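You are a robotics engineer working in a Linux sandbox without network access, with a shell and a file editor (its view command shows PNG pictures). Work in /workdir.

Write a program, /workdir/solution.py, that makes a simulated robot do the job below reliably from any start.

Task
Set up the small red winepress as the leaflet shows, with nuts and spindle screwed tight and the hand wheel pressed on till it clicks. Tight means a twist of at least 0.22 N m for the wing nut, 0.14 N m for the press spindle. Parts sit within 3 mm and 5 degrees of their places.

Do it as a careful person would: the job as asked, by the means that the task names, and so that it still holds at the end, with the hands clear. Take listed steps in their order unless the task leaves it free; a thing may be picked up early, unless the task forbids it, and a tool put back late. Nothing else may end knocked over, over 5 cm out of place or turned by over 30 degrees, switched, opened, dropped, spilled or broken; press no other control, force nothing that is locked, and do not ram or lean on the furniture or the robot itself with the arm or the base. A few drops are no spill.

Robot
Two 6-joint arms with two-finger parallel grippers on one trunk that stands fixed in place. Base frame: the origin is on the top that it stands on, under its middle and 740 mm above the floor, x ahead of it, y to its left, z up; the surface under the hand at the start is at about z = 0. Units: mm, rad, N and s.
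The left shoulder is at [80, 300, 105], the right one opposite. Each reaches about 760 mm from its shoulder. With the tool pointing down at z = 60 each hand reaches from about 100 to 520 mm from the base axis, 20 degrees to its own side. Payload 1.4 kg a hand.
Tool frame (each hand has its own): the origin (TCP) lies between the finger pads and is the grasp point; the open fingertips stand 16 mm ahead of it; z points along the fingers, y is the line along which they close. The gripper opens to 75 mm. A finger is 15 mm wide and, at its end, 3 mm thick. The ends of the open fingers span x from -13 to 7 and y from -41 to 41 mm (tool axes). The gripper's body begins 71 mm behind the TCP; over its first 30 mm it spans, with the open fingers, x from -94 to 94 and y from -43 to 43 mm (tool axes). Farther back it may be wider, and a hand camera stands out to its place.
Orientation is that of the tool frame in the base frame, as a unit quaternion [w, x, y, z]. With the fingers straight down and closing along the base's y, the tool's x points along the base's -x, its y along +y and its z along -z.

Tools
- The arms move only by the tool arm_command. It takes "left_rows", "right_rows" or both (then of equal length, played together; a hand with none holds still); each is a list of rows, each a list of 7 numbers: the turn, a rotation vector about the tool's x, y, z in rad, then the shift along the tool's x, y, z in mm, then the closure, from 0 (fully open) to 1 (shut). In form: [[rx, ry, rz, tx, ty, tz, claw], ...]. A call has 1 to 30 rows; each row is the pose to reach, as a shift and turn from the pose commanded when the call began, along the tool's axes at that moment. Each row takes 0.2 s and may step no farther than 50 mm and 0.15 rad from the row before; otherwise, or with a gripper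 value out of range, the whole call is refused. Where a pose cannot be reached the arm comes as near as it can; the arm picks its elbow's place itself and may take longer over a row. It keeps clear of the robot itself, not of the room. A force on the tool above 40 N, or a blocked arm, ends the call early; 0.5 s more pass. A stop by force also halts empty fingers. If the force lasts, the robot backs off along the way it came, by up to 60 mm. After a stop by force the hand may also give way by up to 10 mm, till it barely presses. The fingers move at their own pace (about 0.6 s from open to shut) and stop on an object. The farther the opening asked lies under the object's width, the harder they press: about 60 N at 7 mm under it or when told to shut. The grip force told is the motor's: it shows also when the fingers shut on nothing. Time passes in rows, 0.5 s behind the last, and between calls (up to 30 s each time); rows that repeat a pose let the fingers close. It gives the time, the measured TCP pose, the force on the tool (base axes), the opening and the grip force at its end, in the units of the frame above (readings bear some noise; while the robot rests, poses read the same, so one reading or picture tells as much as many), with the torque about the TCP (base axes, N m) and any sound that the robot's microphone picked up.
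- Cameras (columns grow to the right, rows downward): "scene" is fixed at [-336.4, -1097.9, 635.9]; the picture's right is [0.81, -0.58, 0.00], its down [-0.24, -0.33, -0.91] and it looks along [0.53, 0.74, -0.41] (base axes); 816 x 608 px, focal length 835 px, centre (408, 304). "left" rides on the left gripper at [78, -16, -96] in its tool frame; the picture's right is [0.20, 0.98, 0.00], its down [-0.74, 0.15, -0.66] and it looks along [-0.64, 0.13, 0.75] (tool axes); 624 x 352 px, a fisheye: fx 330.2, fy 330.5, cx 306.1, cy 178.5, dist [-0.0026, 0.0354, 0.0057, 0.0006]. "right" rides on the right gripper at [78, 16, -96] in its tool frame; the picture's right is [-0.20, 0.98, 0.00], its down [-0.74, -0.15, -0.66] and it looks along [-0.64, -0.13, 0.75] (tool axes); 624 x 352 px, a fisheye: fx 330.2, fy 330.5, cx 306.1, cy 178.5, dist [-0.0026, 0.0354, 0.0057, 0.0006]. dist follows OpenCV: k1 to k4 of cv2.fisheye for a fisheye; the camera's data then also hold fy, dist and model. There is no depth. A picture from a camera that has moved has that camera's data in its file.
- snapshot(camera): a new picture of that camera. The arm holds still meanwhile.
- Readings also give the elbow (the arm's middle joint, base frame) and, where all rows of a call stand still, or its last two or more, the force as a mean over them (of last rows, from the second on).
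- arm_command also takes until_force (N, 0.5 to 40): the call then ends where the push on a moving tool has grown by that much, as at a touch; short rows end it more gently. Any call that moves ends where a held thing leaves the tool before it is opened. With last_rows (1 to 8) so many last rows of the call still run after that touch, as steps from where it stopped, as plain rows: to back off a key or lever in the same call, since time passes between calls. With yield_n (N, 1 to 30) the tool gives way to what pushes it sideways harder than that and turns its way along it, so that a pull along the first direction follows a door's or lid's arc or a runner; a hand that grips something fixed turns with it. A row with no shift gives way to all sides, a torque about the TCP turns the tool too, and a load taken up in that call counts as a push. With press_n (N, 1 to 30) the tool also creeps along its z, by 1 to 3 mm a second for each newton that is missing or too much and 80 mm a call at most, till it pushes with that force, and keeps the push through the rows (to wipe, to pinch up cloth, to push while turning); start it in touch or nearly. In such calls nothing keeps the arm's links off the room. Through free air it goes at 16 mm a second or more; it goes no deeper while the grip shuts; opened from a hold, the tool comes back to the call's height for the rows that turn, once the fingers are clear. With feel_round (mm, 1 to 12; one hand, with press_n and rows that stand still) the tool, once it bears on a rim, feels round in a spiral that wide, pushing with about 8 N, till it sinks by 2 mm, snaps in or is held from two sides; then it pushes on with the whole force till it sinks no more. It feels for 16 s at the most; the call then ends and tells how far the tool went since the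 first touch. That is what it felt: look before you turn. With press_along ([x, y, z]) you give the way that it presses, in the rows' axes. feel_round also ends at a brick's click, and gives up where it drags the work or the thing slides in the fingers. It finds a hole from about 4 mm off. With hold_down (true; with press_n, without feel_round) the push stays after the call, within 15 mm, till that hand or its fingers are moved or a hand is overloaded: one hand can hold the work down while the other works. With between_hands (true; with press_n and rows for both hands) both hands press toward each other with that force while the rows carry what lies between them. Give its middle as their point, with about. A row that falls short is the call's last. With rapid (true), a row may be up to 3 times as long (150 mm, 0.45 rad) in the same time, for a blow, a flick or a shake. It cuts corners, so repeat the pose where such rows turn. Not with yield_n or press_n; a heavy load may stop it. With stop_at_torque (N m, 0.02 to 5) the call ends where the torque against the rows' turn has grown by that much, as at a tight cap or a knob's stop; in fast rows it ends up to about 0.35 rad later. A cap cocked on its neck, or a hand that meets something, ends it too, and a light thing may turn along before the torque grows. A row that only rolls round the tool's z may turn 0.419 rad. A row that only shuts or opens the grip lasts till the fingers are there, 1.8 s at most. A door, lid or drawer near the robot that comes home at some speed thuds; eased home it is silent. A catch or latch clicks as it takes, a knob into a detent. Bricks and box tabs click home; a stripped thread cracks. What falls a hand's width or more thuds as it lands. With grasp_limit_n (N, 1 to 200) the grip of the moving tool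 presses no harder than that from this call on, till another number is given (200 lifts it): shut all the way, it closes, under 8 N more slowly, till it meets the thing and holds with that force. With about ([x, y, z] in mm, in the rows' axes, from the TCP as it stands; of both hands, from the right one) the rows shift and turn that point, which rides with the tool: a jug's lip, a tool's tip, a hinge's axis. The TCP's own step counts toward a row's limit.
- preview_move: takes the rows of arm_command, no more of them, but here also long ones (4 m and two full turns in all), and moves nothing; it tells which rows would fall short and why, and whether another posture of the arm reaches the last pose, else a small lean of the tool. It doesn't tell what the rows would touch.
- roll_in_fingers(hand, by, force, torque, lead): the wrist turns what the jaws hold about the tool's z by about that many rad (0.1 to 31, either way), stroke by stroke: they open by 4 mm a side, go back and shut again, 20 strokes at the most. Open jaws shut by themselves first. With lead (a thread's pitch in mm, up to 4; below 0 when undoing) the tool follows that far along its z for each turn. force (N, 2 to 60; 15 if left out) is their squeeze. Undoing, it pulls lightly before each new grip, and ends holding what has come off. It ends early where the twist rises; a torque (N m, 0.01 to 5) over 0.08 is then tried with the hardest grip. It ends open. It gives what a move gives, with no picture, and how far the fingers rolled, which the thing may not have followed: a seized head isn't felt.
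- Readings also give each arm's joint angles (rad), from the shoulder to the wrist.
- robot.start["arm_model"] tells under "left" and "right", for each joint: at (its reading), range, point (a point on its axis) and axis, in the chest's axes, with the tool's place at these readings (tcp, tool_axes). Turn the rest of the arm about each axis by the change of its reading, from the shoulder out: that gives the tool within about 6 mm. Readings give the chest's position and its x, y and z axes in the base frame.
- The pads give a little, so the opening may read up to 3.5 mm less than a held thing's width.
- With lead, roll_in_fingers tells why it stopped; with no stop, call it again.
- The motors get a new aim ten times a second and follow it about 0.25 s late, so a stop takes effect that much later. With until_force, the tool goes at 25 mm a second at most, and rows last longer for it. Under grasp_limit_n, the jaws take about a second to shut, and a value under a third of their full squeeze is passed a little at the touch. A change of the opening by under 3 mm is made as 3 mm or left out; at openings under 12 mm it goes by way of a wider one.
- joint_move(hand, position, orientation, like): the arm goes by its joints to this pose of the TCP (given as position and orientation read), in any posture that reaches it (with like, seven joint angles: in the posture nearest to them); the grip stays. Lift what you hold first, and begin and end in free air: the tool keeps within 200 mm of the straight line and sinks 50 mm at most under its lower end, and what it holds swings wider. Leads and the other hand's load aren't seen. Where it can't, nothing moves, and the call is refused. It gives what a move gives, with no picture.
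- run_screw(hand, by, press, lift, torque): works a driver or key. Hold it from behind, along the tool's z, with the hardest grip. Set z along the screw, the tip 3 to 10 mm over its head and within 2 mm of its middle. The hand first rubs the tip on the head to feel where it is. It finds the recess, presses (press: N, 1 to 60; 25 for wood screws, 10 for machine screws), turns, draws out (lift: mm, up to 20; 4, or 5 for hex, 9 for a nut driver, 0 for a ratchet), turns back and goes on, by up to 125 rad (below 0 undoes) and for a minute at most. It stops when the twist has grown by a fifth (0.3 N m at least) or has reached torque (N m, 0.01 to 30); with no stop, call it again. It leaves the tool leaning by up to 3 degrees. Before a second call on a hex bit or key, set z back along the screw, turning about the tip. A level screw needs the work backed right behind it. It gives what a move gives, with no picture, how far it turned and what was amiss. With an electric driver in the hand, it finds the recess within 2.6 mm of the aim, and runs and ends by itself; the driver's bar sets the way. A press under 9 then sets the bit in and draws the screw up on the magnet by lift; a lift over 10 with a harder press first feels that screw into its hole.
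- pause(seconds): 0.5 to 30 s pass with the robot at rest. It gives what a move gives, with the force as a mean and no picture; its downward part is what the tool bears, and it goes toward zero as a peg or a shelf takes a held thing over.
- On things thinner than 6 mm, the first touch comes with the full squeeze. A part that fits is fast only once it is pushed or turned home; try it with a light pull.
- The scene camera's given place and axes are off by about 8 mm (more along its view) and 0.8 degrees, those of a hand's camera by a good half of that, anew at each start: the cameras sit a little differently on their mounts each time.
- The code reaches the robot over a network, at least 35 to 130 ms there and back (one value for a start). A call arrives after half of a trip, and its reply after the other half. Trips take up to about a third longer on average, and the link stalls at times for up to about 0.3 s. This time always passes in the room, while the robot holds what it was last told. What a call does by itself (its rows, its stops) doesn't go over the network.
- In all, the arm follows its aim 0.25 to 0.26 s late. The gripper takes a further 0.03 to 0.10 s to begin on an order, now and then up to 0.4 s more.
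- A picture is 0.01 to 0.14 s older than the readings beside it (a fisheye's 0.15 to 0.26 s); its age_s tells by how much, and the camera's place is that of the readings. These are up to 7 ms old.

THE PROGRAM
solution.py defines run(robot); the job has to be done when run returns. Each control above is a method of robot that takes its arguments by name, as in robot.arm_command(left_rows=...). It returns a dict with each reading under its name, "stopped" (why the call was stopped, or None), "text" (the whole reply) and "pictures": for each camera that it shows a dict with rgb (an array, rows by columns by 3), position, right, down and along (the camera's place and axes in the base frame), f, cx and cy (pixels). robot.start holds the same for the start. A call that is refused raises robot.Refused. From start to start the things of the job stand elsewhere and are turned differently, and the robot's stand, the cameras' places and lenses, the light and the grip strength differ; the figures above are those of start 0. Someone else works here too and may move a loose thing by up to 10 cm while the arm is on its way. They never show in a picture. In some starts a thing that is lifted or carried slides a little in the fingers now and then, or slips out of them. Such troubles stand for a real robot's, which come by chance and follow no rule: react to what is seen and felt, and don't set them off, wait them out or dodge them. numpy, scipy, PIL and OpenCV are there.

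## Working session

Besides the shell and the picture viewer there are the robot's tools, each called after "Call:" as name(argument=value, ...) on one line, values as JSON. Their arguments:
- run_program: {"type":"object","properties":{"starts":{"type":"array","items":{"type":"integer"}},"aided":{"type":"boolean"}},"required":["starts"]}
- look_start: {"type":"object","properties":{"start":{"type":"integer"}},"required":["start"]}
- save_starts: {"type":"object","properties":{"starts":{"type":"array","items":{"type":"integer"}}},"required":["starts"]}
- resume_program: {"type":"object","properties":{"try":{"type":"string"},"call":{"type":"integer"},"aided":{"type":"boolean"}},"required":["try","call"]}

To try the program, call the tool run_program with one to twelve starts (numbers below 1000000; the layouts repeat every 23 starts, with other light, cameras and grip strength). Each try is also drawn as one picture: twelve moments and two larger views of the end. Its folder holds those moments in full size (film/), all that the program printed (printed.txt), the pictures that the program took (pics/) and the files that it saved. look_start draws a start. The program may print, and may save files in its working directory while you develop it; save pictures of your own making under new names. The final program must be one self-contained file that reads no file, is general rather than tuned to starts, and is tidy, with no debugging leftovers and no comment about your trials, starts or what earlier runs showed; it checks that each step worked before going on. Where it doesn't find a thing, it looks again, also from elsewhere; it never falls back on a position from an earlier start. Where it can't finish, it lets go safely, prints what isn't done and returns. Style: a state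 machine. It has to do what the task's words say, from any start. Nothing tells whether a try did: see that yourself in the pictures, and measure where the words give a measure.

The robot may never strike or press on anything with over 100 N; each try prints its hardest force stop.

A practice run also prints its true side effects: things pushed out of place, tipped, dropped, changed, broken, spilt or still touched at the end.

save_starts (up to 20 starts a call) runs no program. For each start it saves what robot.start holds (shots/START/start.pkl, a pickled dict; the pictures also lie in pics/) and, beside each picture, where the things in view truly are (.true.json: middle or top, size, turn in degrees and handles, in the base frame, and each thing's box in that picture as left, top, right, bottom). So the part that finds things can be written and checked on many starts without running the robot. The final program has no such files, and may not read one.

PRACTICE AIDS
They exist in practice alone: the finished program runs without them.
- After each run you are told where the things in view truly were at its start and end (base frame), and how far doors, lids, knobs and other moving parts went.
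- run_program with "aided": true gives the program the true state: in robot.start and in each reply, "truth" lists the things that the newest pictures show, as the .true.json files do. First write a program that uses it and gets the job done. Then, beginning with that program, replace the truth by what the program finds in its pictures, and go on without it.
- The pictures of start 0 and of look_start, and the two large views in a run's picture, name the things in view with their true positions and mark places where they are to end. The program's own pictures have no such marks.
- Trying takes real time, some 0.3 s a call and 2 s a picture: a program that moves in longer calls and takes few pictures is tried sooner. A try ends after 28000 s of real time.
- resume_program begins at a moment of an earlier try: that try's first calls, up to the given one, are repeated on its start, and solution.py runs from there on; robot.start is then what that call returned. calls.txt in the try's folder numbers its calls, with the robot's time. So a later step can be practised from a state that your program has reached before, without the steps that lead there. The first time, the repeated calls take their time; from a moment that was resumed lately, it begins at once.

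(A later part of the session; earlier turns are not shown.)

```bash
cd /workdir && wc -l src/*.py && cat dev/cfg.json && cat src/90_job.py
```

```text
   163 src/10_geometry.py
   253 src/20_shapes.py
   160 src/30_belief.py
   266 src/40_vision.py
   372 src/50_search.py
   203 src/60_arm.py
   274 src/70_scene.py
   145 src/75_paths.py
   160 src/78_parts.py
   248 src/80_plans.py
   340 src/85_hands.py
   300 src/90_job.py
  2884 total
{"patience": 9, "resume": {}, "drops": {}, "lab": [105, 106, 107, 108, 109, 110, 111, 112, 113, 114], "real": 5400, "labdrops": {"beaker": [1], "ring": [1], "parcel": [1], "stave": [1, 4, 7], "hoop": [1], "plunger": [1], "yoke": [1], "nut": [1, 3], "spindle": [1], "wheel": [1]}}# ---------------------------------------------------------------------------
# The job, as a state machine
# ---------------------------------------------------------------------------

PATIENCE = 12
MOST_STROKES = 70
FASTENED = ("nut", "spindle", "wheel")


class State(enum.Enum):
    SURVEY = "survey"
    CHOOSE = "choose"
    SEARCH = "search"
    SWEEP = "sweep"
    VERIFY = "verify"
    NOT_FOUND = "not_found"
    DRAG = "drag"
    FETCH = "fetch"
    SET_DOWN = "set_down"
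    INSERT = "insert"
    CHECK = "check"
    GRIP_THREAD = "grip_thread"
    RUN_DOWN = "run_down"
    TIGHTEN = "tighten"
    CLICK = "click"
    ADVANCE = "advance"
    REVIEW = "review"
    RECOVER = "recover"
    FINISH = "finish"
    DONE = "done"


class Job:
    """Each state is a method that does its work, checks it and returns the next state."""

    def __init__(self, robot):
        self.scene = Scene(robot)
        self.hands = [Hand(self.scene, arm) for arm in self.scene.arms]
        self.planner = Planner(self.scene, self.hands)
        self.todo = {kind: list(part.seats) for kind, part in PARTS.items()}
        self.kind = self.seat = self.thing = self.plan = self.berth = self.screwing = self.lost = None
        self.hand, self.leads, self.swept, self.setbacks = self.hands[0], [], False, 0

    def run(self):
        state = State.SURVEY
        while state is not State.DONE:
            state = self.step(state)
        left = [kind for kind, seats in self.todo.items() if seats]
        print("Not done: " + ", ".join(left) + "." if left else "The winepress is set up.")

    def step(self, state):
        self.scene.searching = state in (State.SEARCH, State.SWEEP, State.VERIFY)
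        try:
            return getattr(self, state.value)()
        except Trouble as trouble:
            print(f"{state.name}: {trouble}")
            return self.setback(State.RECOVER)

    def use(self, hand):
        """Makes a hand the working one, with the other out of its way."""
        self.hand = next(other for other in self.hands if other is not hand)
        self.hand.park()
        self.hand = hand

    def forget_tries(self):
        for hand in self.hands:
            hand.tried, hand.arm.clicked = [], False

    def setback(self, state):
        """Goes on to a state, unless the present step has had too many setbacks."""
        self.setbacks += 1
        return state if self.setbacks <= PATIENCE else State.FINISH if self.setbacks <= PATIENCE + 4 else State.DONE

    def miss(self):
        """The thing isn't where it was taken to be; a stave may have been moved with its rack."""
        thing = self.thing
        self.hand.withdraw()
        thing.missed_at.append(thing.middle)
        if thing.parent is self.scene.one("rack") and len(thing.missed_at) == 1:
            thing = thing.parent
            thing.missed_at.append(thing.middle)
        thing.found = False
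        return self.setback(State.SEARCH)

    def survey(self):
        self.scene.take_stock()
        return State.CHOOSE if self.scene.press.known else self.setback(State.SURVEY)

    def choose(self):
        self.kind = next((kind for kind, seats in self.todo.items() if seats), None)
        if self.kind is None:
            return State.REVIEW
        loose = [thing for thing in self.scene.all(self.kind) if not thing.seated]
        found = [thing for thing in loose if thing.known]
        self.thing = (found or loose)[0]
        if not found:
            return self.setback(State.SEARCH)
        seats = self.todo[self.kind]
        misplaced = [thing for thing in found if thing.parent is self.scene.one(PARTS[self.kind].base)]
        if not misplaced:
            seats.insert(0, seats.pop(self.planner.hardest(self.thing, seats)))
        self.seat, self.plan = seats[0], self.planner.plan(misplaced or found, seats[0])
        return State.FETCH if self.plan else self.setback(State.DRAG)

    def leads_round(self, place, distance, reach):
        self.use(min(self.hands, key=lambda hand: norm(place - hand.arm.base)))
        return self.scene.leads(self.lost, self.hand.look_round(place, distance), [place[:2] + [[-reach], [reach]]])

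    def search(self):
        """Looks round the place where the thing was last."""
        self.lost, self.swept = self.thing.parent if self.thing.found else self.thing, False
        places = self.lost.missed_at
        self.leads = self.leads_round(places[-1] * [1, 1, 0], 290, 200)[:2] if places else []
        return State.VERIFY

    def sweep(self):
        """Looks over the whole table."""
        self.use(self.hands[0])
        pictures = [picture for hand in self.hands for picture in hand.look_everywhere()]
        self.leads, self.swept = self.scene.leads(self.lost, pictures, TILES)[:4], True
        return State.VERIFY

    def verify(self):
        """Takes a close look at the likeliest place."""
        thing = self.lost
        if not self.leads:
            return State.NOT_FOUND if self.swept or thing.parent and len(thing.missed_at) < 3 else State.SWEEP
        place = self.leads.pop(0).middle
        found = self.leads_round(place, 200, 50)
        if not found or found[0].quality < (0.65 if thing.parent else 0.5 - 0.015 * self.setbacks):
            thing.ruled_out.append(place)
            return State.VERIFY
        self.scene.accept(thing, found[0])
        thing.seated = False
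        return State.CHOOSE

    def not_found(self):
        """A thing that was on or in another is taken to be still there; any other is looked for again later."""
        thing = self.lost
        thing.found = thing.parent is not None
        self.setbacks += 0 if thing.found else 2
        return State.CHECK if thing.seated else State.CHOOSE

    def drag(self):
        drag = self.planner.drag(self.thing)
        if drag is None:
            print(f"The {self.kind} seems to be out of reach.")
        else:
            self.use(drag[0])
            self.hand.drag(self.thing, *drag[1:])
        return self.miss()

    def fetch(self):
        plan = self.plan
        self.thing, self.berth = plan.thing, None
        self.use(plan.hand)
        if not (self.hand.approach(plan.thing, plan.twin, plan.hold) and self.hand.take(plan.thing, plan.twin, plan.hold)):
            return self.miss()
        return State.INSERT if plan.spot is None else State.SET_DOWN

    def set_down(self):
        """Lays the load on the table. What doesn't stand there may roll, and is looked for anew."""
        spot = self.planner.spot_for_load(self.hand) if self.plan.spot is None else self.plan.spot
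        self.plan.spot = self.berth = None
        self.hand.set_down(spot)
        self.hand.withdraw()
        standing = spot[2, 2] > 0.9 and self.hand.inspect(self.thing, MOVED_ON_TABLE)
        return self.setback(State.CHOOSE) if standing else self.miss()

    def insert(self):
        self.berth = self.planner.berth_for_load(self.hand, self.seat)
        if self.berth is None:
            return State.SET_DOWN
        self.hand.insert(self.berth)
        self.hand.let_go(self.berth.base)
        self.thing.seated = True
        for stave in self.scene.all("stave") if self.kind == "hoop" else ():
            stave.loosen(PARTS["stave"].play, stave.pose)
        return State.CHECK

    def sits_well(self):
        part = PARTS[self.kind]
        aside, above, lean = self.berth.offset(self.thing)
        highest = part.deep + 1 if self.kind in FASTENED else 3
        return aside < part.near + 0.25 * self.setbacks and above < highest and lean < 5 * DEG

    def seated_pose(self):
        return self.berth.on_axis(self.thing) if self.kind in FASTENED else self.berth.pose(key(0))

    def check(self):
        """Looks whether the part that was let go sits as it should."""
        thing, part = self.thing, PARTS[self.kind]
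        self.hand.withdraw()
        if not self.hand.inspect(thing, 2 * LET_GO, self.seated_pose(), self.sits_well):
            return self.miss()
        if not self.sits_well():
            thing.seated = False
            aside, above, lean = self.berth.offset(thing)
            raise Trouble(f"the {self.kind} is {aside:.1f} mm beside its seat, {above:.1f} mm above it "
                          f"and leans by {lean / DEG:.0f} degrees")
        if part.stride:
            thing.put(self.seated_pose(), part.play, self.berth.base, self.seated_pose())
        self.screwing = None
        return State.GRIP_THREAD if self.kind in THREADS else State.CLICK if self.kind in FASTENED else State.ADVANCE

    def grip_thread(self):
        if self.screwing is None:
            self.forget_tries()
            self.screwing = Screwing(self.thing, *self.planner.window(self.thing))
            self.use(self.screwing.hand)
        if self.screwing.strokes > MOST_STROKES:
            self.screwing.let_go()
            return State.FINISH
        self.screwing.take_hold()
        return State.TIGHTEN if self.screwing.snug else State.RUN_DOWN

    def run_down(self):
        self.screwing.run_down()
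        if self.screwing.snug:
            return State.TIGHTEN
        self.hand.arm.relax()
        return State.GRIP_THREAD

    def tighten(self):
        if not self.screwing.tighten():
            self.hand.arm.relax()
            return State.GRIP_THREAD
        self.screwing.let_go()
        self.hand.inspect(self.thing, 3 * ON_THREAD)
        return State.ADVANCE

    def click(self):
        hand, thumb = self.planner.thumb(self.thing)
        self.use(hand)
        hand.press(self.thing, thumb)
        hand.inspect(self.thing, 2 * LET_GO, self.berth.pose(key(0)))
        if not any(arm.clicked for arm in self.scene.arms) or self.berth.offset(self.thing)[1] > 2.2 + self.setbacks:
            raise Trouble("the wheel hasn't clicked home")
        return State.ADVANCE

    def advance(self):
        self.todo[self.kind].pop(0)
        self.thing.missed_at, self.thing.ruled_out = [], []
        self.setbacks, self.thing = 0, None
        self.forget_tries()
        return State.CHOOSE

    def review(self):
        """The beaker is the one part that nothing holds in place, so it gets a last look."""
        self.kind, self.thing = "beaker", self.scene.one("beaker")
        self.berth = Berth(self.scene.press, PARTS["beaker"].seats[0], np.eye(4))
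        self.use(min(self.hands, key=lambda hand: norm(self.thing.middle - hand.arm.base)))
        seen = self.hand.inspect(self.thing, 2 * LET_GO, self.berth.pose(key(0)), self.sits_well)
        if not seen or self.berth.offset(self.thing)[0] > 2.8:
            self.todo["beaker"] = [self.berth.seat]
            return State.CHECK
        return State.FINISH

    def recover(self):
        """Gets the working hand clear after a trouble, and goes back to the step that has to be redone."""
        if not self.scene.press.known:
            return State.SURVEY
        hand, arm, thing = self.hand, self.hand.arm, self.thing
        if arm.held:
            part = PARTS[self.kind]
            aside, above, _ = self.berth.offset(thing) if self.berth else (np.inf, np.inf, 0)
            if hand.has_load() and aside < 5 and above < part.caught:
                thing.seated = True
            elif not hand.has_load():
                thing.seated = aside < 15 and above < part.entry[0, 2] + 10
            if thing.seated or not hand.has_load():
                hand.let_go(self.berth.base if thing.seated else None)
                if not thing.seated:
                    return self.miss()
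        elif arm.claw == 1:
            arm.grip(arm.opening + 15)
        if self.berth:
            self.berth.base.loosen(5 * PLAY)
        hand.withdraw()
        arm.fix_aim()
        if arm.held:
            return State.INSERT if self.setbacks % 2 and hand.hold.fits(arm.opening) else State.SET_DOWN
        return State.CHECK if thing and thing.seated else State.CHOOSE

    def finish(self):
        """Lays down what is still held and takes the hands clear."""
        for self.hand in self.hands if self.scene.bench else ():
            arm = self.hand.arm
            arm.fix_aim()
            if arm.held and self.hand.has_load():
                self.hand.set_down(self.planner.spot_for_load(self.hand))
            elif arm.claw == 1:
                arm.held = None
                arm.grip(arm.opening + 15)
            self.hand.park()
        return State.DONE


def run(robot):
    Job(robot).run()
```

```bash
cd /workdir && cat src/70_scene.py
```

```text
# ---------------------------------------------------------------------------
# The scene: both arms and all things, kept up to date from pictures
# ---------------------------------------------------------------------------

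# Postures of the left arm (mirrored for the right) whose pictures cover its side of the table.
SURVEY = np.array([
    [1.3, -0.15, 1.5, 1.4, 0.7, -1.9], [1.1, 0.2, 1.35, 1.3, 0.95, -1.85], [1.05, -0.35, 1.85, 1.4, 0.95, -1.85],
    [0.05, -0.1, 1.55, 1.25, 0.8, -1.8], [-0.35, 0.1, 1.25, 1.3, 0.45, -1.8], [-0.2, -0.4, 1.55, 1.45, 0, 0],
    [-0.35, -0.2, 1.55, 1.45, -0.8, 1.85], [0.25, -0.1, 1.65, 1.3, -0.85, 1.8], [-0.3, -0.55, 1.85, 1.45, -0.9, 1.8]])
SURVEY_OPENINGS = (75, 15, 45, 15, 15, 75, 15, 30, 15)
PARK = np.array([0.6, -0.5, 1.6, 1.35, 0, 0])
FINDING_ORDER = ("press", "ring", "hoop", "yoke", "rack", "block", "plunger", "wheel", "beaker", "parcel", "spindle", "nut")
ON_TABLE = np.array([1, 1, 0.02, 2e-4, 2e-4, 0.02])
TUMBLED = np.array([2, 2, 2, 0.04, 0.04, 0.04])
CONVINCING, DOUBTFUL = 0.62, 0.45
COARSE_TO_FINE = ((12, 5), (8, 2.5), (4, 1.3), (3, 0.8))


def mirrored(q, side):
    return q * [side, 1, 1, 1, side, side]


class Sighting:
    """A shape that is fixed to a frame, as one picture shows it."""

    def __init__(self, picture, frame, shape, screens, reach, offset=np.eye(4)):
        self.picture, self.frame, self.offset = picture, frame, offset
        self.edges = Edges(picture, shape, self.pose, screens, reach)

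    @property
    def pose(self):
        return inv(self.picture.eye.pose) @ self.frame.pose @ self.offset

    def term(self, blur):
        T, G = self.frame.relative(self.picture.eye)
        return (adjoint(inv(self.offset)) @ G, *self.edges.pull(T @ self.offset, blur))


class Scene:
    def __init__(self, robot):
        self.belief = Belief()
        self.arms = [Arm(robot, self.belief, hand) for hand in ("left", "right")]
        counts = dict.fromkeys(SHAPES, 1) | {"stave": 8, "nut": 2}
        self.things = [Thing(self.belief, kind) for kind, count in counts.items() for _ in range(count)]
        self.press, self.bench, self.searching = self.one("press"), None, False
        for stave, place in zip(self.all("stave"), RACK_PLACES):
            stave.put(place, [0.4, 0.4, 0.1, 0.002, 0.002, 0.01], self.one("rack"))

    def all(self, kind):
        return [thing for thing in self.things if thing.kind == kind]

    def one(self, kind):
        return self.all(kind)[0]

    def fit(self, sightings, schedule):
        """Updates the belief from the sightings that `sightings(reach)` makes, coarse to fine."""
        def rounds():
            for reach, blur in schedule:
                seen = [sighting for sighting in sightings(reach) if sighting.edges.count > 3]
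                for _ in range(3):
                    yield [sighting.term(blur) for sighting in seen]
        self.belief.update(rounds())

    def sightings(self, pictures, things, reach):
        known = [thing for thing in self.things if thing.known]
        poses = np.array([thing.pose for thing in known])
        for picture in pictures:
            seen = inv(picture.eye.pose) @ poses
            middles = np.array([apply(T, thing.shape.middle) for T, thing in zip(seen, known)])
            cones = cone(middles, [thing.shape.radius for thing in known])
            for k, thing in enumerate(known):
                if thing in things and angle_between(middles[k], UP) < 1.0 + cones[k]:
                    near = np.flatnonzero(angle_between(middles, middles[k]) < cones + cones[k])
                    screens = [apply(seen[j], known[j].shape.triangles) for j in near if j != k]
                    yield Sighting(picture, thing, thing.shape, [picture.gripper] + screens, reach)

    def finger_sightings(self, pictures, reach):
        for picture, side in itertools.product(pictures, (1, -1)):
            others = np.r_[GRIPPER_BODY.triangles, THICK_FINGERS[-side].triangles - [0, side * picture.opening / 2, 0]]
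            screens = [apply(inv(picture.eye.local.value), others)]
            yield Sighting(picture, picture.eye.parent, FINGERS[side], screens, reach, shift(y=side * picture.opening / 2))

    def survey(self):
        """Takes pictures from above with both hands. Each keeps the arm's slack at its moment."""
        for arm in self.arms:
            arm.fix_aim()
            part = np.linspace(0, 1, 9)[1:]
            lean = turn(2, arm.q[0]) @ turn(1, -0.55 * part) @ turn(2, -arm.q[0])
            lift = shift(z=(270 - arm.pose[2, 3]) * part) @ about(arm.pose[:3, 3], lean) @ arm.pose
            arm.follow(np.r_[arm.tool.joints_for(lift), [mirrored(PARK, arm.side)]])
        pictures = []
        for arm in self.arms:
            for q, opening in zip(mirrored(SURVEY, arm.side), SURVEY_OPENINGS):
                arm.claw = 1 - opening / FULL_OPENING
                arm.follow(np.linspace(arm.q, q, 30))
                tool = Tool(arm.tool.parent, arm.side, arm.tool.errors, self.belief.add(np.zeros(6), SLACK), arm.q)
                pictures.append(arm.snapshot(Frame(self.belief, tool, arm.eye.local)))
            arm.follow(np.linspace(arm.q, mirrored(PARK, arm.side), 30))
        return pictures

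    def find_mount(self, arm, pictures):
        """Tries the camera all round its given place, and keeps the place from which the fingers fit best."""
        seen = list(self.finger_sightings([picture for picture in pictures if picture.wood is arm.wood], 30))
        moves = shift(*lattice(span(8, 1), span(8, 1), span(12, 2)).T)
        scores = sum(sighting.edges.agreement(inv(moves) @ sighting.pose, 2).sum(1) for sighting in seen)
        arm.eye.local.value = arm.eye.local.value @ moves[scores.argmax()]

    def calibrate(self, pictures):
        """Finds the arms' errors from the fingers, from shared features and from the table's plane."""
        for arm in self.arms:
            self.find_mount(arm, pictures)
        self.fit(lambda reach: self.finger_sightings(pictures, reach), COARSE_TO_FINE[1:])
        for picture in pictures:
            picture.place_gripper()
        features = {picture: picture.features() for picture in pictures}
        overlaps = [Overlap(a, b, features) for a, b in itertools.combinations(pictures, 2)]
        overlaps = [overlap for overlap in overlaps if overlap.rays.shape[1] >= 8]
        self.belief.update([overlap.term(blur) for overlap in overlaps] for blur in (30, 20, 12, 8, 5, 3, 2, 1, 1))
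        table = table_plane(pictures)
        for arm in self.arms:
            arm.tool.parent.local.value = inv(table) @ arm.tool.parent.pose
        ahead = level_grid((120, -150), (500, 150), 10).reshape(-1, 3)
        for arm in self.arms:
            own = [(picture, apply(inv(picture.eye.pose), ahead)) for picture in pictures if picture.wood is arm.wood]
            seen = [picture.tints_at(points[picture.shows(points, [picture.gripper])]) for picture, points in own]
            arm.wood[:] = np.median(np.concatenate(seen), 0)
        return overlaps

    def take_stock(self):
        """Surveys the table, calibrates both arms and finds the things."""
        lasting = len(self.belief.unknowns)
        pictures = self.survey()
        overlaps = self.calibrate(pictures)
        top = TopView(pictures, AREA)
        self.bench = Bench(top)
        sheet = find_leaflet(np.concatenate([overlap.points() for overlap in overlaps]))
        if sheet is not None:
            self.one("leaflet").put(sheet, ON_TABLE * [2, 2, 1, 1, 1, 0.5])
        for kind in FINDING_ORDER:
            for thing in self.all(kind):
                self.locate(thing, top)
        self.fit(lambda reach: self.sightings(pictures, self.parts(), reach), COARSE_TO_FINE[2:])
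        self.belief.drop_after(lasting)

    def parts(self):
        return [thing for thing in self.things if thing.known and thing.kind != "leaflet"]

    def support(self, picture, thing):
        """How well the picture bears out a thing's outline, against what is usual; 0 if it hardly shows it."""
        for sighting in self.sightings([picture], [thing], 3):
            if sighting.edges.count > 12:
                return sighting.edges.agreement(sighting.pose, 0.9).mean() / USUAL_SUPPORT[thing.kind]
        return 0.0

    def examine(self, arm, thing, doubt, frame=None, instead=None, others=()):
        """Fits the scene to a new picture and tells how well it bears the thing out.

        The fit is tried with the thing as it was, shifted by `doubt`, at `instead` and at each of the `others`;
        if none of these convinces, also with the arm farther off. A thing that no fit finds is left as it was.
        """
        picture, eye = arm.snapshot(), arm.eye.pose[:3, 3]
        near = [other for other in self.parts() if other is thing or norm(other.middle - eye) < 200 + other.shape.radius]
        before = self.belief.save()

        def attempt(scale, handicap, pose=None, wide=False):
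            self.belief.restore(before)
            if pose is not None:
                thing.local.value = thing.local.value @ inv(thing.pose) @ pose
            thing.loosen(scale * doubt, frame)
            self.belief.loosen(arm.tool.slack, 3 * SLACK * wide)
            thing.root.loosen(3 * ON_TABLE * (wide and thing.root is not thing))
            self.fit(lambda reach: self.sightings([picture], near, reach), ((26, 10),) * wide + COARSE_TO_FINE)
            support = self.support(picture, thing)
            return support - handicap, support, self.belief.save()

        outcomes = [attempt(0.1, 0), attempt(1, 0.1)] + ([] if instead is None else [attempt(0.3, -0.03, instead)])
        outcomes += [attempt(0.5, 0.07, pose) for pose in others]
        if max(outcome[1] for outcome in outcomes) < CONVINCING + 0.15:
            outcomes += [attempt(0.1, 0.1, instead, True), attempt(2.5, 0.15, None, True)]
        _, support, state = max(outcomes, key=lambda outcome: outcome[0])
        self.belief.restore(state if support > DOUBTFUL else before)
        if support <= DOUBTFUL:
            near = [other for other in near if other is not thing]
            self.fit(lambda reach: self.sightings([picture], near, reach), COARSE_TO_FINE)
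        return support

    def search_picture(self, arm):
        """A picture with the robot and the outlines of the known things blotted out. It keeps its camera's place."""
        picture, before = arm.snapshot(), self.belief.save()
        self.fit(lambda reach: self.sightings([picture], self.parts(), reach), COARSE_TO_FINE)
        into, known = inv(arm.eye.pose), [thing for thing in self.things if thing.known]
        outlines = [sighting.edges for sighting in self.sightings([picture], known, 1) if sighting.edges.count]
        balls = np.concatenate([other.balls()[:-3 if other is arm else None] for other in self.arms])
        picture.blot(outlines, apply(into, balls[:, :3]), balls[:, 3])
        picture.screens = [(apply(into, thing.middle), thing.shape.radius, apply(into @ thing.pose, thing.shape.triangles))
                           for thing in known]
        picture.eye = types.SimpleNamespace(pose=arm.eye.pose, local=arm.eye.local)
        self.belief.restore(before)
        return picture

    def gaps(self, points):
        """How far points are from the table and the things."""
        return np.minimum(self.distance(points, 60), points[..., 2])

    def on_bench(self, thing, points):
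        """Which points are over the part of the table on which a thing may be."""
        leaflet = self.one("leaflet")
        sheet = apply(inv(leaflet.pose), points * [1, 1, 0])
        usable = (self.bench.inset(points) > (-70 if thing.missed_at else -30)) & (stand_distance(points) > 3)
        return usable & ~(leaflet.found & (sheet[..., 0] > 0) & (np.abs(sheet[..., 1]) < 230))

    def resting_guesses(self, thing, top, rests, count):
        """The best fits to a top view of a thing that rests on the free table."""
        staves = [stave.local.value for stave in self.all("stave") if stave.parent is thing and stave.found]
        shape = make_rack(staves) if thing.kind == "rack" else thing.shape
        allowed = self.on_bench(thing, top.grid) & (self.distance(top.grid + 4 * UP, 10) > 3)

        def overlap(pose):
            return -self.distance(apply(pose, shape.skin), 20).min()

        found = [pair for rest, period in rests for pair in top.candidates(thing.kind, shape, rest, period, allowed, count)]
        poses = [pose for score, pose in sorted(found, key=lambda pair: -pair[0]) if score > 0 and overlap(pose) < 8]
        guesses = [Guess(thing.kind, shape, pose, top.pictures) for pose in poses[:count]]
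        return [guess for guess in guesses if overlap(guess.pose) < 5]

    def tumbled_guesses(self, thing, pictures, area, count):
        """The best fits of a part that may lean on other things or lie on top of them."""
        swarm = Swarm(thing.kind, pictures)
        points = (level_grid(*area, 5)[:, :, None] + np.arange(4, 200, 5)[:, None] * UP).reshape(-1, 3)
        points = points[swarm.colour(points) > 0.3]
        gaps = self.gaps(points)
        points = points[(gaps > 1) & (gaps < 2 * thing.shape.radius) & self.on_bench(thing, points)]
        found = [pair for flock in swarm.flocks(points, count) for pair in swarm.climb(flock, self.gaps)]
        found.sort(key=lambda pair: -pair[0])
        guesses = [Guess(thing.kind, thing.shape, pose, pictures, True) for _, pose in found[:count]]
        gaps = [np.sort(self.gaps(apply(guess.pose, thing.shape.skin))) for guess in guesses]
        return [guess for guess, gap in zip(guesses, gaps) if gap[0] < 10 and gap[15] > -5 and gap[90] > 2]

    def accept(self, thing, guess):
        thing.put(guess.or_reversed().pose, TUMBLED if guess.free else 2 * ON_TABLE)
        self.bench.take_in(apply(thing.pose, guess.shape.skin))

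    def locate(self, thing, top):
        """Looks for a thing that stands as usual, wherever the table is free."""
        thing.found, count = False, 3 if thing.shape.radius > 50 else 12
        guesses = self.resting_guesses(thing, top, RESTS[thing.kind][:1], count)
        best = max(guesses, key=lambda guess: guess.merit, default=None)
        if best and best.merit > 0.15:
            self.accept(thing, best)

    def leads(self, thing, pictures, area):
        """Guesses at how a lost thing lies in an area, each at another place, the likeliest first."""
        def promise(guess):
            misses = sum(norm(guess.middle - place) < 15 for place in thing.missed_at + thing.ruled_out)
            return guess.quality - 0.1 * guess.free - 0.12 * misses

        count, leads = 30 if area is AREA else 14, []
        guesses = self.resting_guesses(thing, TopView(pictures, area), RESTS[thing.kind], count)
        guesses += self.tumbled_guesses(thing, pictures, area, count) if thing.kind in PARTS else []
        for guess in sorted(guesses, key=promise, reverse=True):
            if guess.quality > 0.25 and all(norm(guess.middle - lead.middle) > 30 for lead in leads):
                leads.append(guess)
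        return leads

    def distance(self, points, enough, but=()):
        """The distance of points from the things, exact up to `enough`."""
        nearest = np.full(points.shape[:-1], float(enough))
        solids = [(thing.shape, thing.pose) for thing in self.things if thing.known and thing not in but]
        for shape, pose in solids:
            offsets = points - apply(pose, shape.middle)
            near = np.einsum("...i,...i", offsets, offsets) < (shape.radius + enough) ** 2
            if near.any():
                nearest[near] = np.minimum(nearest[near], shape.distance(apply(inv(pose), points[near])))
        return nearest
```

```bash
cd /workdir && cat src/50_search.py
```

```text
# ---------------------------------------------------------------------------
# Finding the table and the things on it
# ---------------------------------------------------------------------------

AREA = np.array([[20.0, -760.0], [780.0, 860.0]])
CELL = 2.0


def resting(kind, tilt, azimuth=0):
    """The pose on the table, with its middle over the origin, of a thing that is tipped by so many degrees."""
    shape = SHAPES[kind]
    pose = turn(0, tilt * DEG) @ turn(2, azimuth * DEG) @ shift(*-shape.middle)
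    return shift(z=-apply(pose, shape.ends.reshape(-1, 3))[:, 2].min()) @ pose


# The ways in which a thing can rest on the table, the usual one first: its tilt, the azimuth of that tilt
# and the turn after which it looks the same.
RESTS = {kind: [(resting(kind, tilt, azimuth), period * DEG) for tilt, azimuth, period in rests] for kind, rests in {
    "press": [(0, 0, 360)],
    "ring": [(0, 0, 45)],
    "hoop": [(0, 0, 45)],
    "yoke": [(0, 0, 180), (90, 0, 360)],
    "rack": [(0, 0, 360)],
    "block": [(0, 0, 90)],
    "beaker": [(0, 0, 0), (88, 0, 360), (180, 0, 0)],
    "parcel": [(0, 0, 0), (90, 0, 180)],
    "plunger": [(0, 0, 0), (112, 0, 360)],
    "wheel": [(0, 0, 0)],
    "nut": [(90, 0, 360), (0, 0, 180), (122, 0, 360), (90, 20, 360), (90, -20, 360)],
    "stave": [(0, 0, 180), (90, 90, 180), (90, 0, 180)],
}.items()}
RESTS["spindle"] = [(shift(z=-2.2) @ resting("spindle", 83), 2 * np.pi)]

# The ways to lay a thing down, the best first. A nut that is laid with its wings level rolls over.
STEADY_RESTS = RESTS | {"nut": RESTS["nut"][1:], "beaker": RESTS["beaker"][:2], "yoke": RESTS["yoke"][:1]}

# How well the pictures usually bear out a thing's outline.
USUAL_SUPPORT = dict.fromkeys(SHAPES, 0.72) | {"parcel": 0.35, "spindle": 0.56, "beaker": 0.63, "nut": 0.66}

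# Redness, yellowness and brightness against the table's wood, and how much they vary.
RED, BLACK, OAK = (0.8, -0.3, -0.5), (-0.29, -0.5, -0.72), (0.2, 0.39, -0.3)
TINTS = {
    "press": ((0.25, -0.05, -0.5), (0.3, 0.2, 0.4)), "hoop": (RED, (0.35, 0.25, 0.4)), "yoke": (RED, (0.35, 0.25, 0.4)),
    "ring": (BLACK, (0.15, 0.2, 0.3)), "wheel": (BLACK, (0.15, 0.2, 0.3)),
    "rack": ((0.12, 0.2, -0.35), (0.12, 0.2, 0.3)), "plunger": (OAK, (0.12, 0.2, 0.3)), "stave": (OAK, (0.11, 0.16, 0.35)),
    "block": ((-0.03, 0, 0), (0.1, 0.15, 0.2)), "parcel": ((-0.06, -0.03, 0.02), (0.08, 0.12, 0.12)),
    "beaker": ((-0.14, -0.24, -0.2), (0.12, 0.15, 0.2)), "nut": ((-0.01, 0.47, -0.1), (0.13, 0.22, 0.3)),
    "spindle": ((-0.22, -0.42, -0.25), (0.1, 0.16, 0.3)), "table": ((0, 0, 0), (0.06, 0.08, 0.2)),
}


def tint_misfit(kind, tint, channels=3):
    usual, spread = TINTS[kind]
    return (((tint - usual) / spread)[..., :channels] ** 2).sum(-1)


def level_grid(low, high, step):
    x, y = (np.arange(a, b, step) for a, b in zip(low, high))
    return np.stack(np.broadcast_arrays(x[:, None], y[None], 0.0), -1)


def table_plane(pictures):
    """The frame of the nearly level plane on which the pictures' textures agree best."""
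    tile, heights = 10, span(40, 2)
    grid = level_grid((60, -700), (710, 800), 5)
    total, squares = np.zeros((2, len(heights)) + grid.shape[:2], np.float32)
    for picture in pictures:
        grey = np.float32(picture.rgb).sum(2)
        fine = cv2.GaussianBlur(grey, (0, 0), 1.0) - cv2.GaussianBlur(grey, (0, 0), 2.5)
        fine *= picture.open_pixels() / np.sqrt(cv2.GaussianBlur(fine ** 2, (0, 0), 5) + 9)
        into = inv(picture.eye.pose)
        under, level, over = (picture.project(apply(into, grid + z * UP)) for z in (-40, 0, 40))
        for k, u in enumerate(heights / 40):
            texture = sample(fine, level + u * (over - under) / 2 + u * u * ((over + under) / 2 - level))
            total[k] += texture
            squares[k] += texture ** 2
    rows, columns = np.array(grid.shape[:2]) // tile
    match = (total ** 2 - squares).reshape(len(heights), rows, tile, columns, tile).mean((2, 4))
    match = np.arcsinh(match.reshape(len(heights), -1))
    middles = grid.reshape(rows, tile, columns, tile, 3).mean((1, 3)).reshape(-1, 3) - [350, 0, -1]
    plane = np.zeros(3)
    for steps in ((0.005, 0.003, 2), (0.001, 0.0006, 0.4)):
        planes = plane + lattice(span(12, 1), span(12, 1), span(12, 1)) * steps
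        index = (planes @ middles.T - heights[0]) / 2
        scores = sum(np.interp(at, np.arange(len(heights)), m) for at, m in zip(index.T, match.T))
        plane = planes[scores.argmax()]
    return motion([350, 0, plane[2], plane[1], -plane[0], 0]) @ shift(x=-350)


def find_leaflet(points):
    """The pose of the leaning sheet on which the most features lie."""
    points = points[(points[:, 2] > 15) & (points[:, 0] < AREA[1, 0] - 40)]
    best, pose = 40, None
    for yaw in span(15, 0.5) * DEG:
        sheet = apply(inv(turn(2, yaw) @ LEAFLET_LEAN), points)
        for level in sheet[:40 * (len(sheet) // 40):len(sheet) // 40 or 1, 2]:
            across = np.sort(sheet[np.abs(sheet[:, 2] - level) < 2.5, 1])
            ends = np.searchsorted(across, across + 410)
            first = (ends - np.arange(len(ends))).argmax()
            if ends[first] - first > best:
                best, middle = ends[first] - first, np.percentile(across[first:ends[first]], [0.5, 99.5]).mean()
                pose = turn(2, yaw) @ shift(level / LEAFLET_LEAN[0, 2], middle)
    return pose


class Bench:
    """The bare wood. Past its rim other things may stand, the taller the farther out."""

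    def __init__(self, top):
        wood = np.uint8((np.abs(top.paint[..., :2]) < [0.22, 0.24]).all(-1))
        gains, cells = cv2.morphologyEx(wood, cv2.MORPH_OPEN, np.ones((9, 9))).ravel() - 0.3, top.grid.reshape(-1, 3)
        self.inward, self.rim = np.array([[1.0, 0]]), AREA[0, :1]
        for side in (90, -90, 180):
            normals = turn(2, (side + span(6, 0.5)) * DEG)[:, :2, 0]
            levels = (np.int32((cells[:, :2] @ normal + 1000) / CELL) for normal in normals)
            cut_off = np.cumsum([np.bincount(level, gains * (self.inset(cells) > 0), 1000) for level in levels], 1)
            k, level = np.unravel_index(cut_off.argmin(), cut_off.shape)
            self.inward, self.rim = np.r_[self.inward, [normals[k]]], np.r_[self.rim, (level + 1) * CELL - 1000]
        self.gaps = CELL * cv2.distanceTransform(cv2.medianBlur(wood, 7), cv2.DIST_L2, 3)

    def bare(self, points):
        """How far points are from anything that isn't the colour of wood."""
        cells = ((points[..., :2] - AREA[0]) / CELL).astype(int).clip(0, np.array(self.gaps.shape) - 1)
        return self.gaps[cells[..., 0], cells[..., 1]]

    def take_in(self, points):
        """Moves the rim out past points at which a part was found."""
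        self.rim = np.minimum(self.rim, (points[:, :2] @ self.inward.T).min(0))

    def inset(self, points):
        return (points[..., :2] @ self.inward.T - self.rim).min(-1)

    def height(self, points):
        return np.clip(-0.6 * (self.inset(points) + 15), 0, 130)


class TopView:
    """The pictures laid onto level planes, on which level edges keep their true shape."""

    MARGIN = 90

    def __init__(self, pictures, area):
        self.pictures, self.low = pictures, area[0]
        self.grid = level_grid(*area, CELL)
        self.masks = [picture.open_pixels() * picture.unblotted for picture in pictures]
        self.slices, self.paint = {}, self.tints(10)

    def layers(self, z):
        """Per picture: the window of cells that it shows, their colours and their weights."""
        for picture, mask in zip(self.pictures, self.masks):
            eye = picture.eye.pose
            into = inv(eye)
            coarse = self.grid[::8, ::8] + z * UP
            quality = ((eye[2, 3] - z) / norm(coarse - eye[:3, 3])).clip(0, 1)
            cells = np.argwhere((sample(mask, picture.project(apply(into, coarse))) > 0) & (quality > 0.5))
            if not len(cells):
                continue
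            window = tuple(slice(max(0, 8 * a - 8), 8 * b + 9) for a, b in zip(cells.min(0), cells.max(0)))
            points = self.grid[window] + z * UP
            uv = picture.project(apply(into, points))
            steep = ((eye[2, 3] - z) / norm(points - eye[:3, 3]) - 0.5).clip(0, 1)
            blur = max(0.3, 0.35 * CELL * picture.focal[0] / max(eye[2, 3] - z, 60))
            colours = sample(cv2.GaussianBlur(picture.rgb, (0, 0), blur), uv)
            yield picture, window, colours, np.float32(2 * steep * sample(mask, uv))

    def edges(self, z):
        if z not in self.slices:
            total = np.zeros((8,) + self.grid.shape[:2], np.float32)
            weights = np.full(self.grid.shape[:2], 0.1, np.float32)
            for _, window, colours, weight in self.layers(z):
                gx, gy, noise = colour_gradients(colours)
                for k, edge in enumerate(edge_maps(gy, gx, noise)):
                    total[k][window] += weight * edge
                weights[window] += weight
            spread = [cv2.GaussianBlur(cv2.dilate(edge / weights, np.ones((2, 2))), (0, 0), 0.7) for edge in total]
            self.slices[z] = [np.pad(np.int8(100 * (edge - cv2.blur(edge, (15, 15)))), self.MARGIN)
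                              for edge in spread]
        return self.slices[z]

    def tints(self, z):
        """Each cell's tint against the wood; far from any tint where no picture shows the cell."""
        total = np.zeros(self.grid.shape[:2] + (4,), np.float32) + [0.01, 0.01, 0.01, 1e-3]
        for picture, window, colours, weight in self.layers(z):
            total[window] += np.dstack([picture.against_wood(tints(colours)) * weight[..., None], weight])
        return np.float32(total[..., :3] / total[..., 3:])

    def candidates(self, kind, shape, rest, period, allowed, count):
        """The poses at which the shape's outline from above and its colour fit best, each after its score."""
        far = turn(0, np.pi) @ shift(z=-3000) @ rest
        points, tangents, _ = outline(shape, far, 2 / 3000)
        chosen = np.linspace(0, len(points) - 1, min(len(points), 70)).astype(int)
        points, tangents = apply(rest, points[chosen]), tangents[chosen] @ rest[:3, :3].T
        levels = np.array([6, 11, 16, 22, 26, 33, 39, 48, 60, 66, 80, 96, 167, 192])
        levels = levels[np.abs(points[:, 2:] - levels).argmin(1)]
        rows, columns = self.grid.shape[:2]
        skin = apply(rest, shape.skin[::8])
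        paint = np.exp(-tint_misfit(kind, self.paint, 2) / 2) * 20 * len(points) / len(skin)
        paint = np.pad(np.int16(paint), self.MARGIN)
        best, best_yaw = np.zeros((rows, columns), np.int16), np.zeros((rows, columns), np.float32)
        for yaw in np.linspace(0, period, int(period * norm(points[:, :2]).mean() / 2.5) + 2)[:-1]:
            score = np.zeros((rows, columns), np.int16)
            cells = np.rint(apply(turn(2, yaw), points)[:, :2] / CELL).astype(int) + self.MARGIN
            for (i, j), k, z in zip(cells, normal_index(apply(turn(2, yaw), tangents)), levels):
                score += self.edges(z)[k][i:i + rows, j:j + columns]
            for i, j in np.rint(apply(turn(2, yaw), skin)[:, :2] / CELL).astype(int) + self.MARGIN:
                score += paint[i:i + rows, j:j + columns]
            best_yaw[score > best] = yaw
            np.maximum(best, score, out=best)
        best *= allowed
        for _ in range(count):
            i, j = np.unravel_index(best.argmax(), best.shape)
            yield best[i, j] / len(points), shift(*self.grid[i, j] - [1, 1, 0]) @ turn(2, best_yaw[i, j]) @ rest
            best[max(0, i - 6):i + 7, max(0, j - 6):j + 7] = 0


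def sphere(count):
    """Directions that are spread evenly."""
    k = np.arange(count) + 0.5
    return (turn(2, 2.4 * k) @ turn(1, np.arccos(1 - 2 * k / count)))[:, :3, 2]


class Swarm:
    """Flocks of poses of a fallen part, which climb to where the pictures show its colour and its outline."""

    SIGHTS = sphere(300)
    BLURS = (11, 7, 3)
    ROUNDS = ((0, 5, 48), (0, 4, 24), (1, 3, 24), (1, 2.5, 12), (1, 2, 12), (2, 1.5, 6), (2, 1, 4), (2, 0.7, 2))

    def __init__(self, kind, pictures):
        self.kind, self.shape, self.random = kind, SHAPES[kind], np.random.default_rng(0)
        self.sketches = np.array([self.sketch(sight) for sight in self.SIGHTS])
        self.views = [(picture, inv(picture.eye.pose), *self.maps(picture)) for picture in pictures]

    def sketch(self, sight):
        """The two ends of 32 dashes on the outline that shows from one side, and some points of the skin."""
        points, tangents, _ = outline(self.shape, shift(*-self.shape.middle - 250 * sight), 0.006)
        chosen = np.linspace(0, len(points) - 1, 32).astype(int)
        return np.r_[points[chosen], (points + tangents)[chosen], self.shape.skin[::10]]

    def maps(self, picture):
        """How much each pixel speaks for the part: by its tint and, for each blur and direction, by its edges."""
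        tint, free = picture.against_wood(tints(cv2.GaussianBlur(picture.rgb, (0, 0), 1))), picture.open_pixels()
        own, wood = (np.exp(-tint_misfit(kind, tint, 2) / 4) for kind in (self.kind, "table"))
        paint = (own - wood - 0.08) / (own + wood + 0.08) * free * cv2.dilate(picture.unblotted, np.ones((7, 7)))
        known = picture.covered(np.concatenate([triangles for _, _, triangles in picture.screens]))
        sharp = [cv2.GaussianBlur(edge * free, (0, 0), 0.8) for edge in edge_maps(picture.gx, picture.gy, picture.noise)]
        spread = (cv2.GaussianBlur(cv2.dilate(edge, np.ones((blur // 2 + 1,) * 2)), (0, 0), blur / 4)
                  for blur in self.BLURS for edge in sharp)
        edges = np.array([np.int8(100 * free * (edge - cv2.blur(edge, (41, 41)))) for edge in spread])
        return np.float32(cv2.GaussianBlur(np.where(known, 0.4 * paint.clip(0), paint), (0, 0), 1.5)), edges

    def colour(self, points):
        return sum(paint[picture.pixels(picture.project(apply(into, points)))] for picture, into, paint, _ in self.views)

    def score(self, poses, level):
        total = np.zeros(len(poses))
        for picture, into, paint, edges in self.views:
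            middles = apply(into @ poses, self.shape.middle)
            shown = picture.inside(picture.project(middles), -30)
            T = into @ poses[shown]
            sights = (middles[shown, None] @ T[:, :3, :3])[:, 0]
            starts, ends, skin = np.split(picture.project(apply(T, self.sketches[(sights @ self.SIGHTS.T).argmin(1)])), [32, 64], 1)
            total[shown] += edges[(8 * level + normal_index(ends - starts), *picture.pixels(starts))].mean(1) / 100
            total[shown] += (0.35 - 0.1 * level) * paint[picture.pixels(skin)].mean(1)
        return total

    def over_table(self, poses):
        lowest = (poses[..., 2, :3] @ self.shape.skin.T + poses[..., 2, 3:]).min(-1)
        return shift(z=-lowest.clip(None, 0)) @ poses

    def flock(self, seeds):
        """The best of many poses that put the skin on one of the seeds; half of them are near some way to rest."""
        random, rests = self.random, [rest for rest, _ in RESTS[self.kind]]
        leans = motion(random.normal(0, [0, 0, 0, 0.15, 0.15, 0], (2000, 6))) @ random.choice(rests, 2000)
        tumbles = turn(0, np.arccos(random.uniform(-1, 1, 2000))) @ turn(2, random.uniform(-np.pi, np.pi, 2000))
        turns = turn(2, random.uniform(-np.pi, np.pi, 4000)) @ np.r_[leans, tumbles]
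        anchors = apply(turns, random.choice(self.shape.skin, (4000, 1)))[:, 0]
        poses = self.over_table(shift(*(random.choice(seeds, 4000) - anchors).T) @ turns)
        return poses[np.argsort(-self.score(poses, 0))[:48]]

    def flocks(self, points, count):
        """Flocks round those of the points that have the part's colour most."""
        colour = self.colour(points) - points[:, 2] / 300
        left = colour.copy()
        for _ in range(count):
            if left.max(initial=0) > 0.1:
                near = norm(points - points[left.argmax()]) < 30
                yield self.flock(points[near & (colour > 0.6 * left.max())])
                left[near] = 0

    def climb(self, poses, gaps):
        """The best poses that a flock gets to, with their scores; `gaps` tells how far points are from other things."""
        spread = (self.shape.skin - self.shape.middle) ** 2
        sizes = np.r_[1, 1, 1, 1 / (1.3 * np.sqrt(spread.sum(1).mean() - spread.mean(0)))]
        for level, step, count in self.ROUNDS:
            moves = self.random.normal(0, step * sizes, (len(poses), 24, 6)) * (self.random.random((len(poses), 24, 6)) < 0.6)
            moves[:, 0] = 0
            tried = self.over_table(poses[:, None] @ about(self.shape.middle, motion(moves)))
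            scores = self.score(tried.reshape(-1, 4, 4), level).reshape(-1, 24)
            poses = tried[np.arange(len(tried)), scores.argmax(1)]
            gap = gaps(apply(poses, self.shape.skin[::3]))
            scores = scores.max(1) - 0.3 * (-gap - 2).clip(0).mean(1) - 0.01 * (gap.min(1) - 4).clip(0)
            best = np.argsort(-scores)[:count]
            poses, scores = poses[best], scores[best]
        return list(zip(scores, poses))


class Guess:
    """A shape at a pose, fitted to the pictures that show it best and judged by all that show it.

    The fit slides it over the table, or moves it every way if it is `free`.
    """

    def __init__(self, kind, shape, pose, pictures, free=False):
        self.kind, self.shape, self.pose, self.free = kind, shape, pose, free
        self.into = {picture: inv(picture.eye.pose) for picture in pictures}
        best = pictures = [edges.picture for edges in self.outlines(pictures, 1)]
        for reach, blur in ((6, 2.5), (4, 1.2), (3, 0.8)):
            found = [edges for edges in self.outlines(best, reach) if edges.share > 0.4]
            found = sorted(found, key=lambda edges: -edges.count)[:5]
            best = [edges.picture for edges in found]
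            for _ in range(3 if found else 0):
                self.slide(found, blur)
        found, self.support, self.tint = self.outlines(pictures, 3), 0.0, np.zeros(3)
        if best and found:
            blur = 0.7 + shape.radius / 220
            agreement = np.concatenate([edges.agreement(self.seen_in(edges.picture), blur) for edges in found])
            self.support = agreement.sum() / (len(agreement) + 10)
            self.tint = np.median([self.tint_in(picture) for picture in best], 0)

    @property
    def middle(self):
        return apply(self.pose, self.shape.middle)

    @property
    def merit(self):
        return self.support - 0.02 * tint_misfit(self.kind, self.tint)

    @property
    def quality(self):
        return self.merit / max(USUAL_SUPPORT[self.kind], 0.48)

    def seen_in(self, picture):
        return self.into[picture] @ self.pose

    def outlines(self, pictures, reach):
        found = (Edges(picture, self.shape, T, picture.screens_for(apply(T, self.shape.middle), self.shape.radius), reach)
                 for picture, T in zip(pictures, map(self.seen_in, pictures)))
        return [edges for edges in found if edges.count > 8]

    def slide(self, found, blur):
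        frame, axes = shift(*self.middle), np.eye(6) if self.free else np.eye(6)[:, [0, 1, 5]]
        ways = adjoint(inv(self.pose) @ frame) @ axes
        H, g = map(sum, zip(*(edges.pull(self.seen_in(edges.picture), blur) for edges in found)))
        step = np.linalg.solve(ways.T @ H @ ways + np.diag(np.repeat([0.05, 30], 3) @ axes), ways.T @ g)
        self.pose = frame @ motion(axes @ step) @ inv(frame) @ self.pose

    def or_reversed(self):
        """The best of this guess and of those with its ends, or its top and bottom, changed over."""
        poses = [about(self.middle, turn(2, np.pi)) @ self.pose]
        if self.free and self.kind in ("stave", "beaker"):
            poses.append(self.pose @ about(self.shape.middle, turn(0, np.pi)))
        others = [Guess(self.kind, self.shape, pose, list(self.into), self.free) for pose in poses]
        return max(self, *others, key=lambda guess: guess.merit)

    def tint_in(self, picture):
        T, ring = self.seen_in(picture), polygon(self.shape.radius + 8, 0, 40, self.middle[:2])
        own, around = (picture.tints_at(points[picture.shows(points, [apply(T, self.shape.triangles), picture.gripper])])
                       for points in (apply(T, self.shape.skin), apply(self.into[picture], ring)))
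        if not len(own) or not len(around):
            return np.zeros(3)
        return np.r_[picture.against_wood(np.median(own, 0))[:2], np.median(own[:, 2]) - np.median(around[:, 2])]
```

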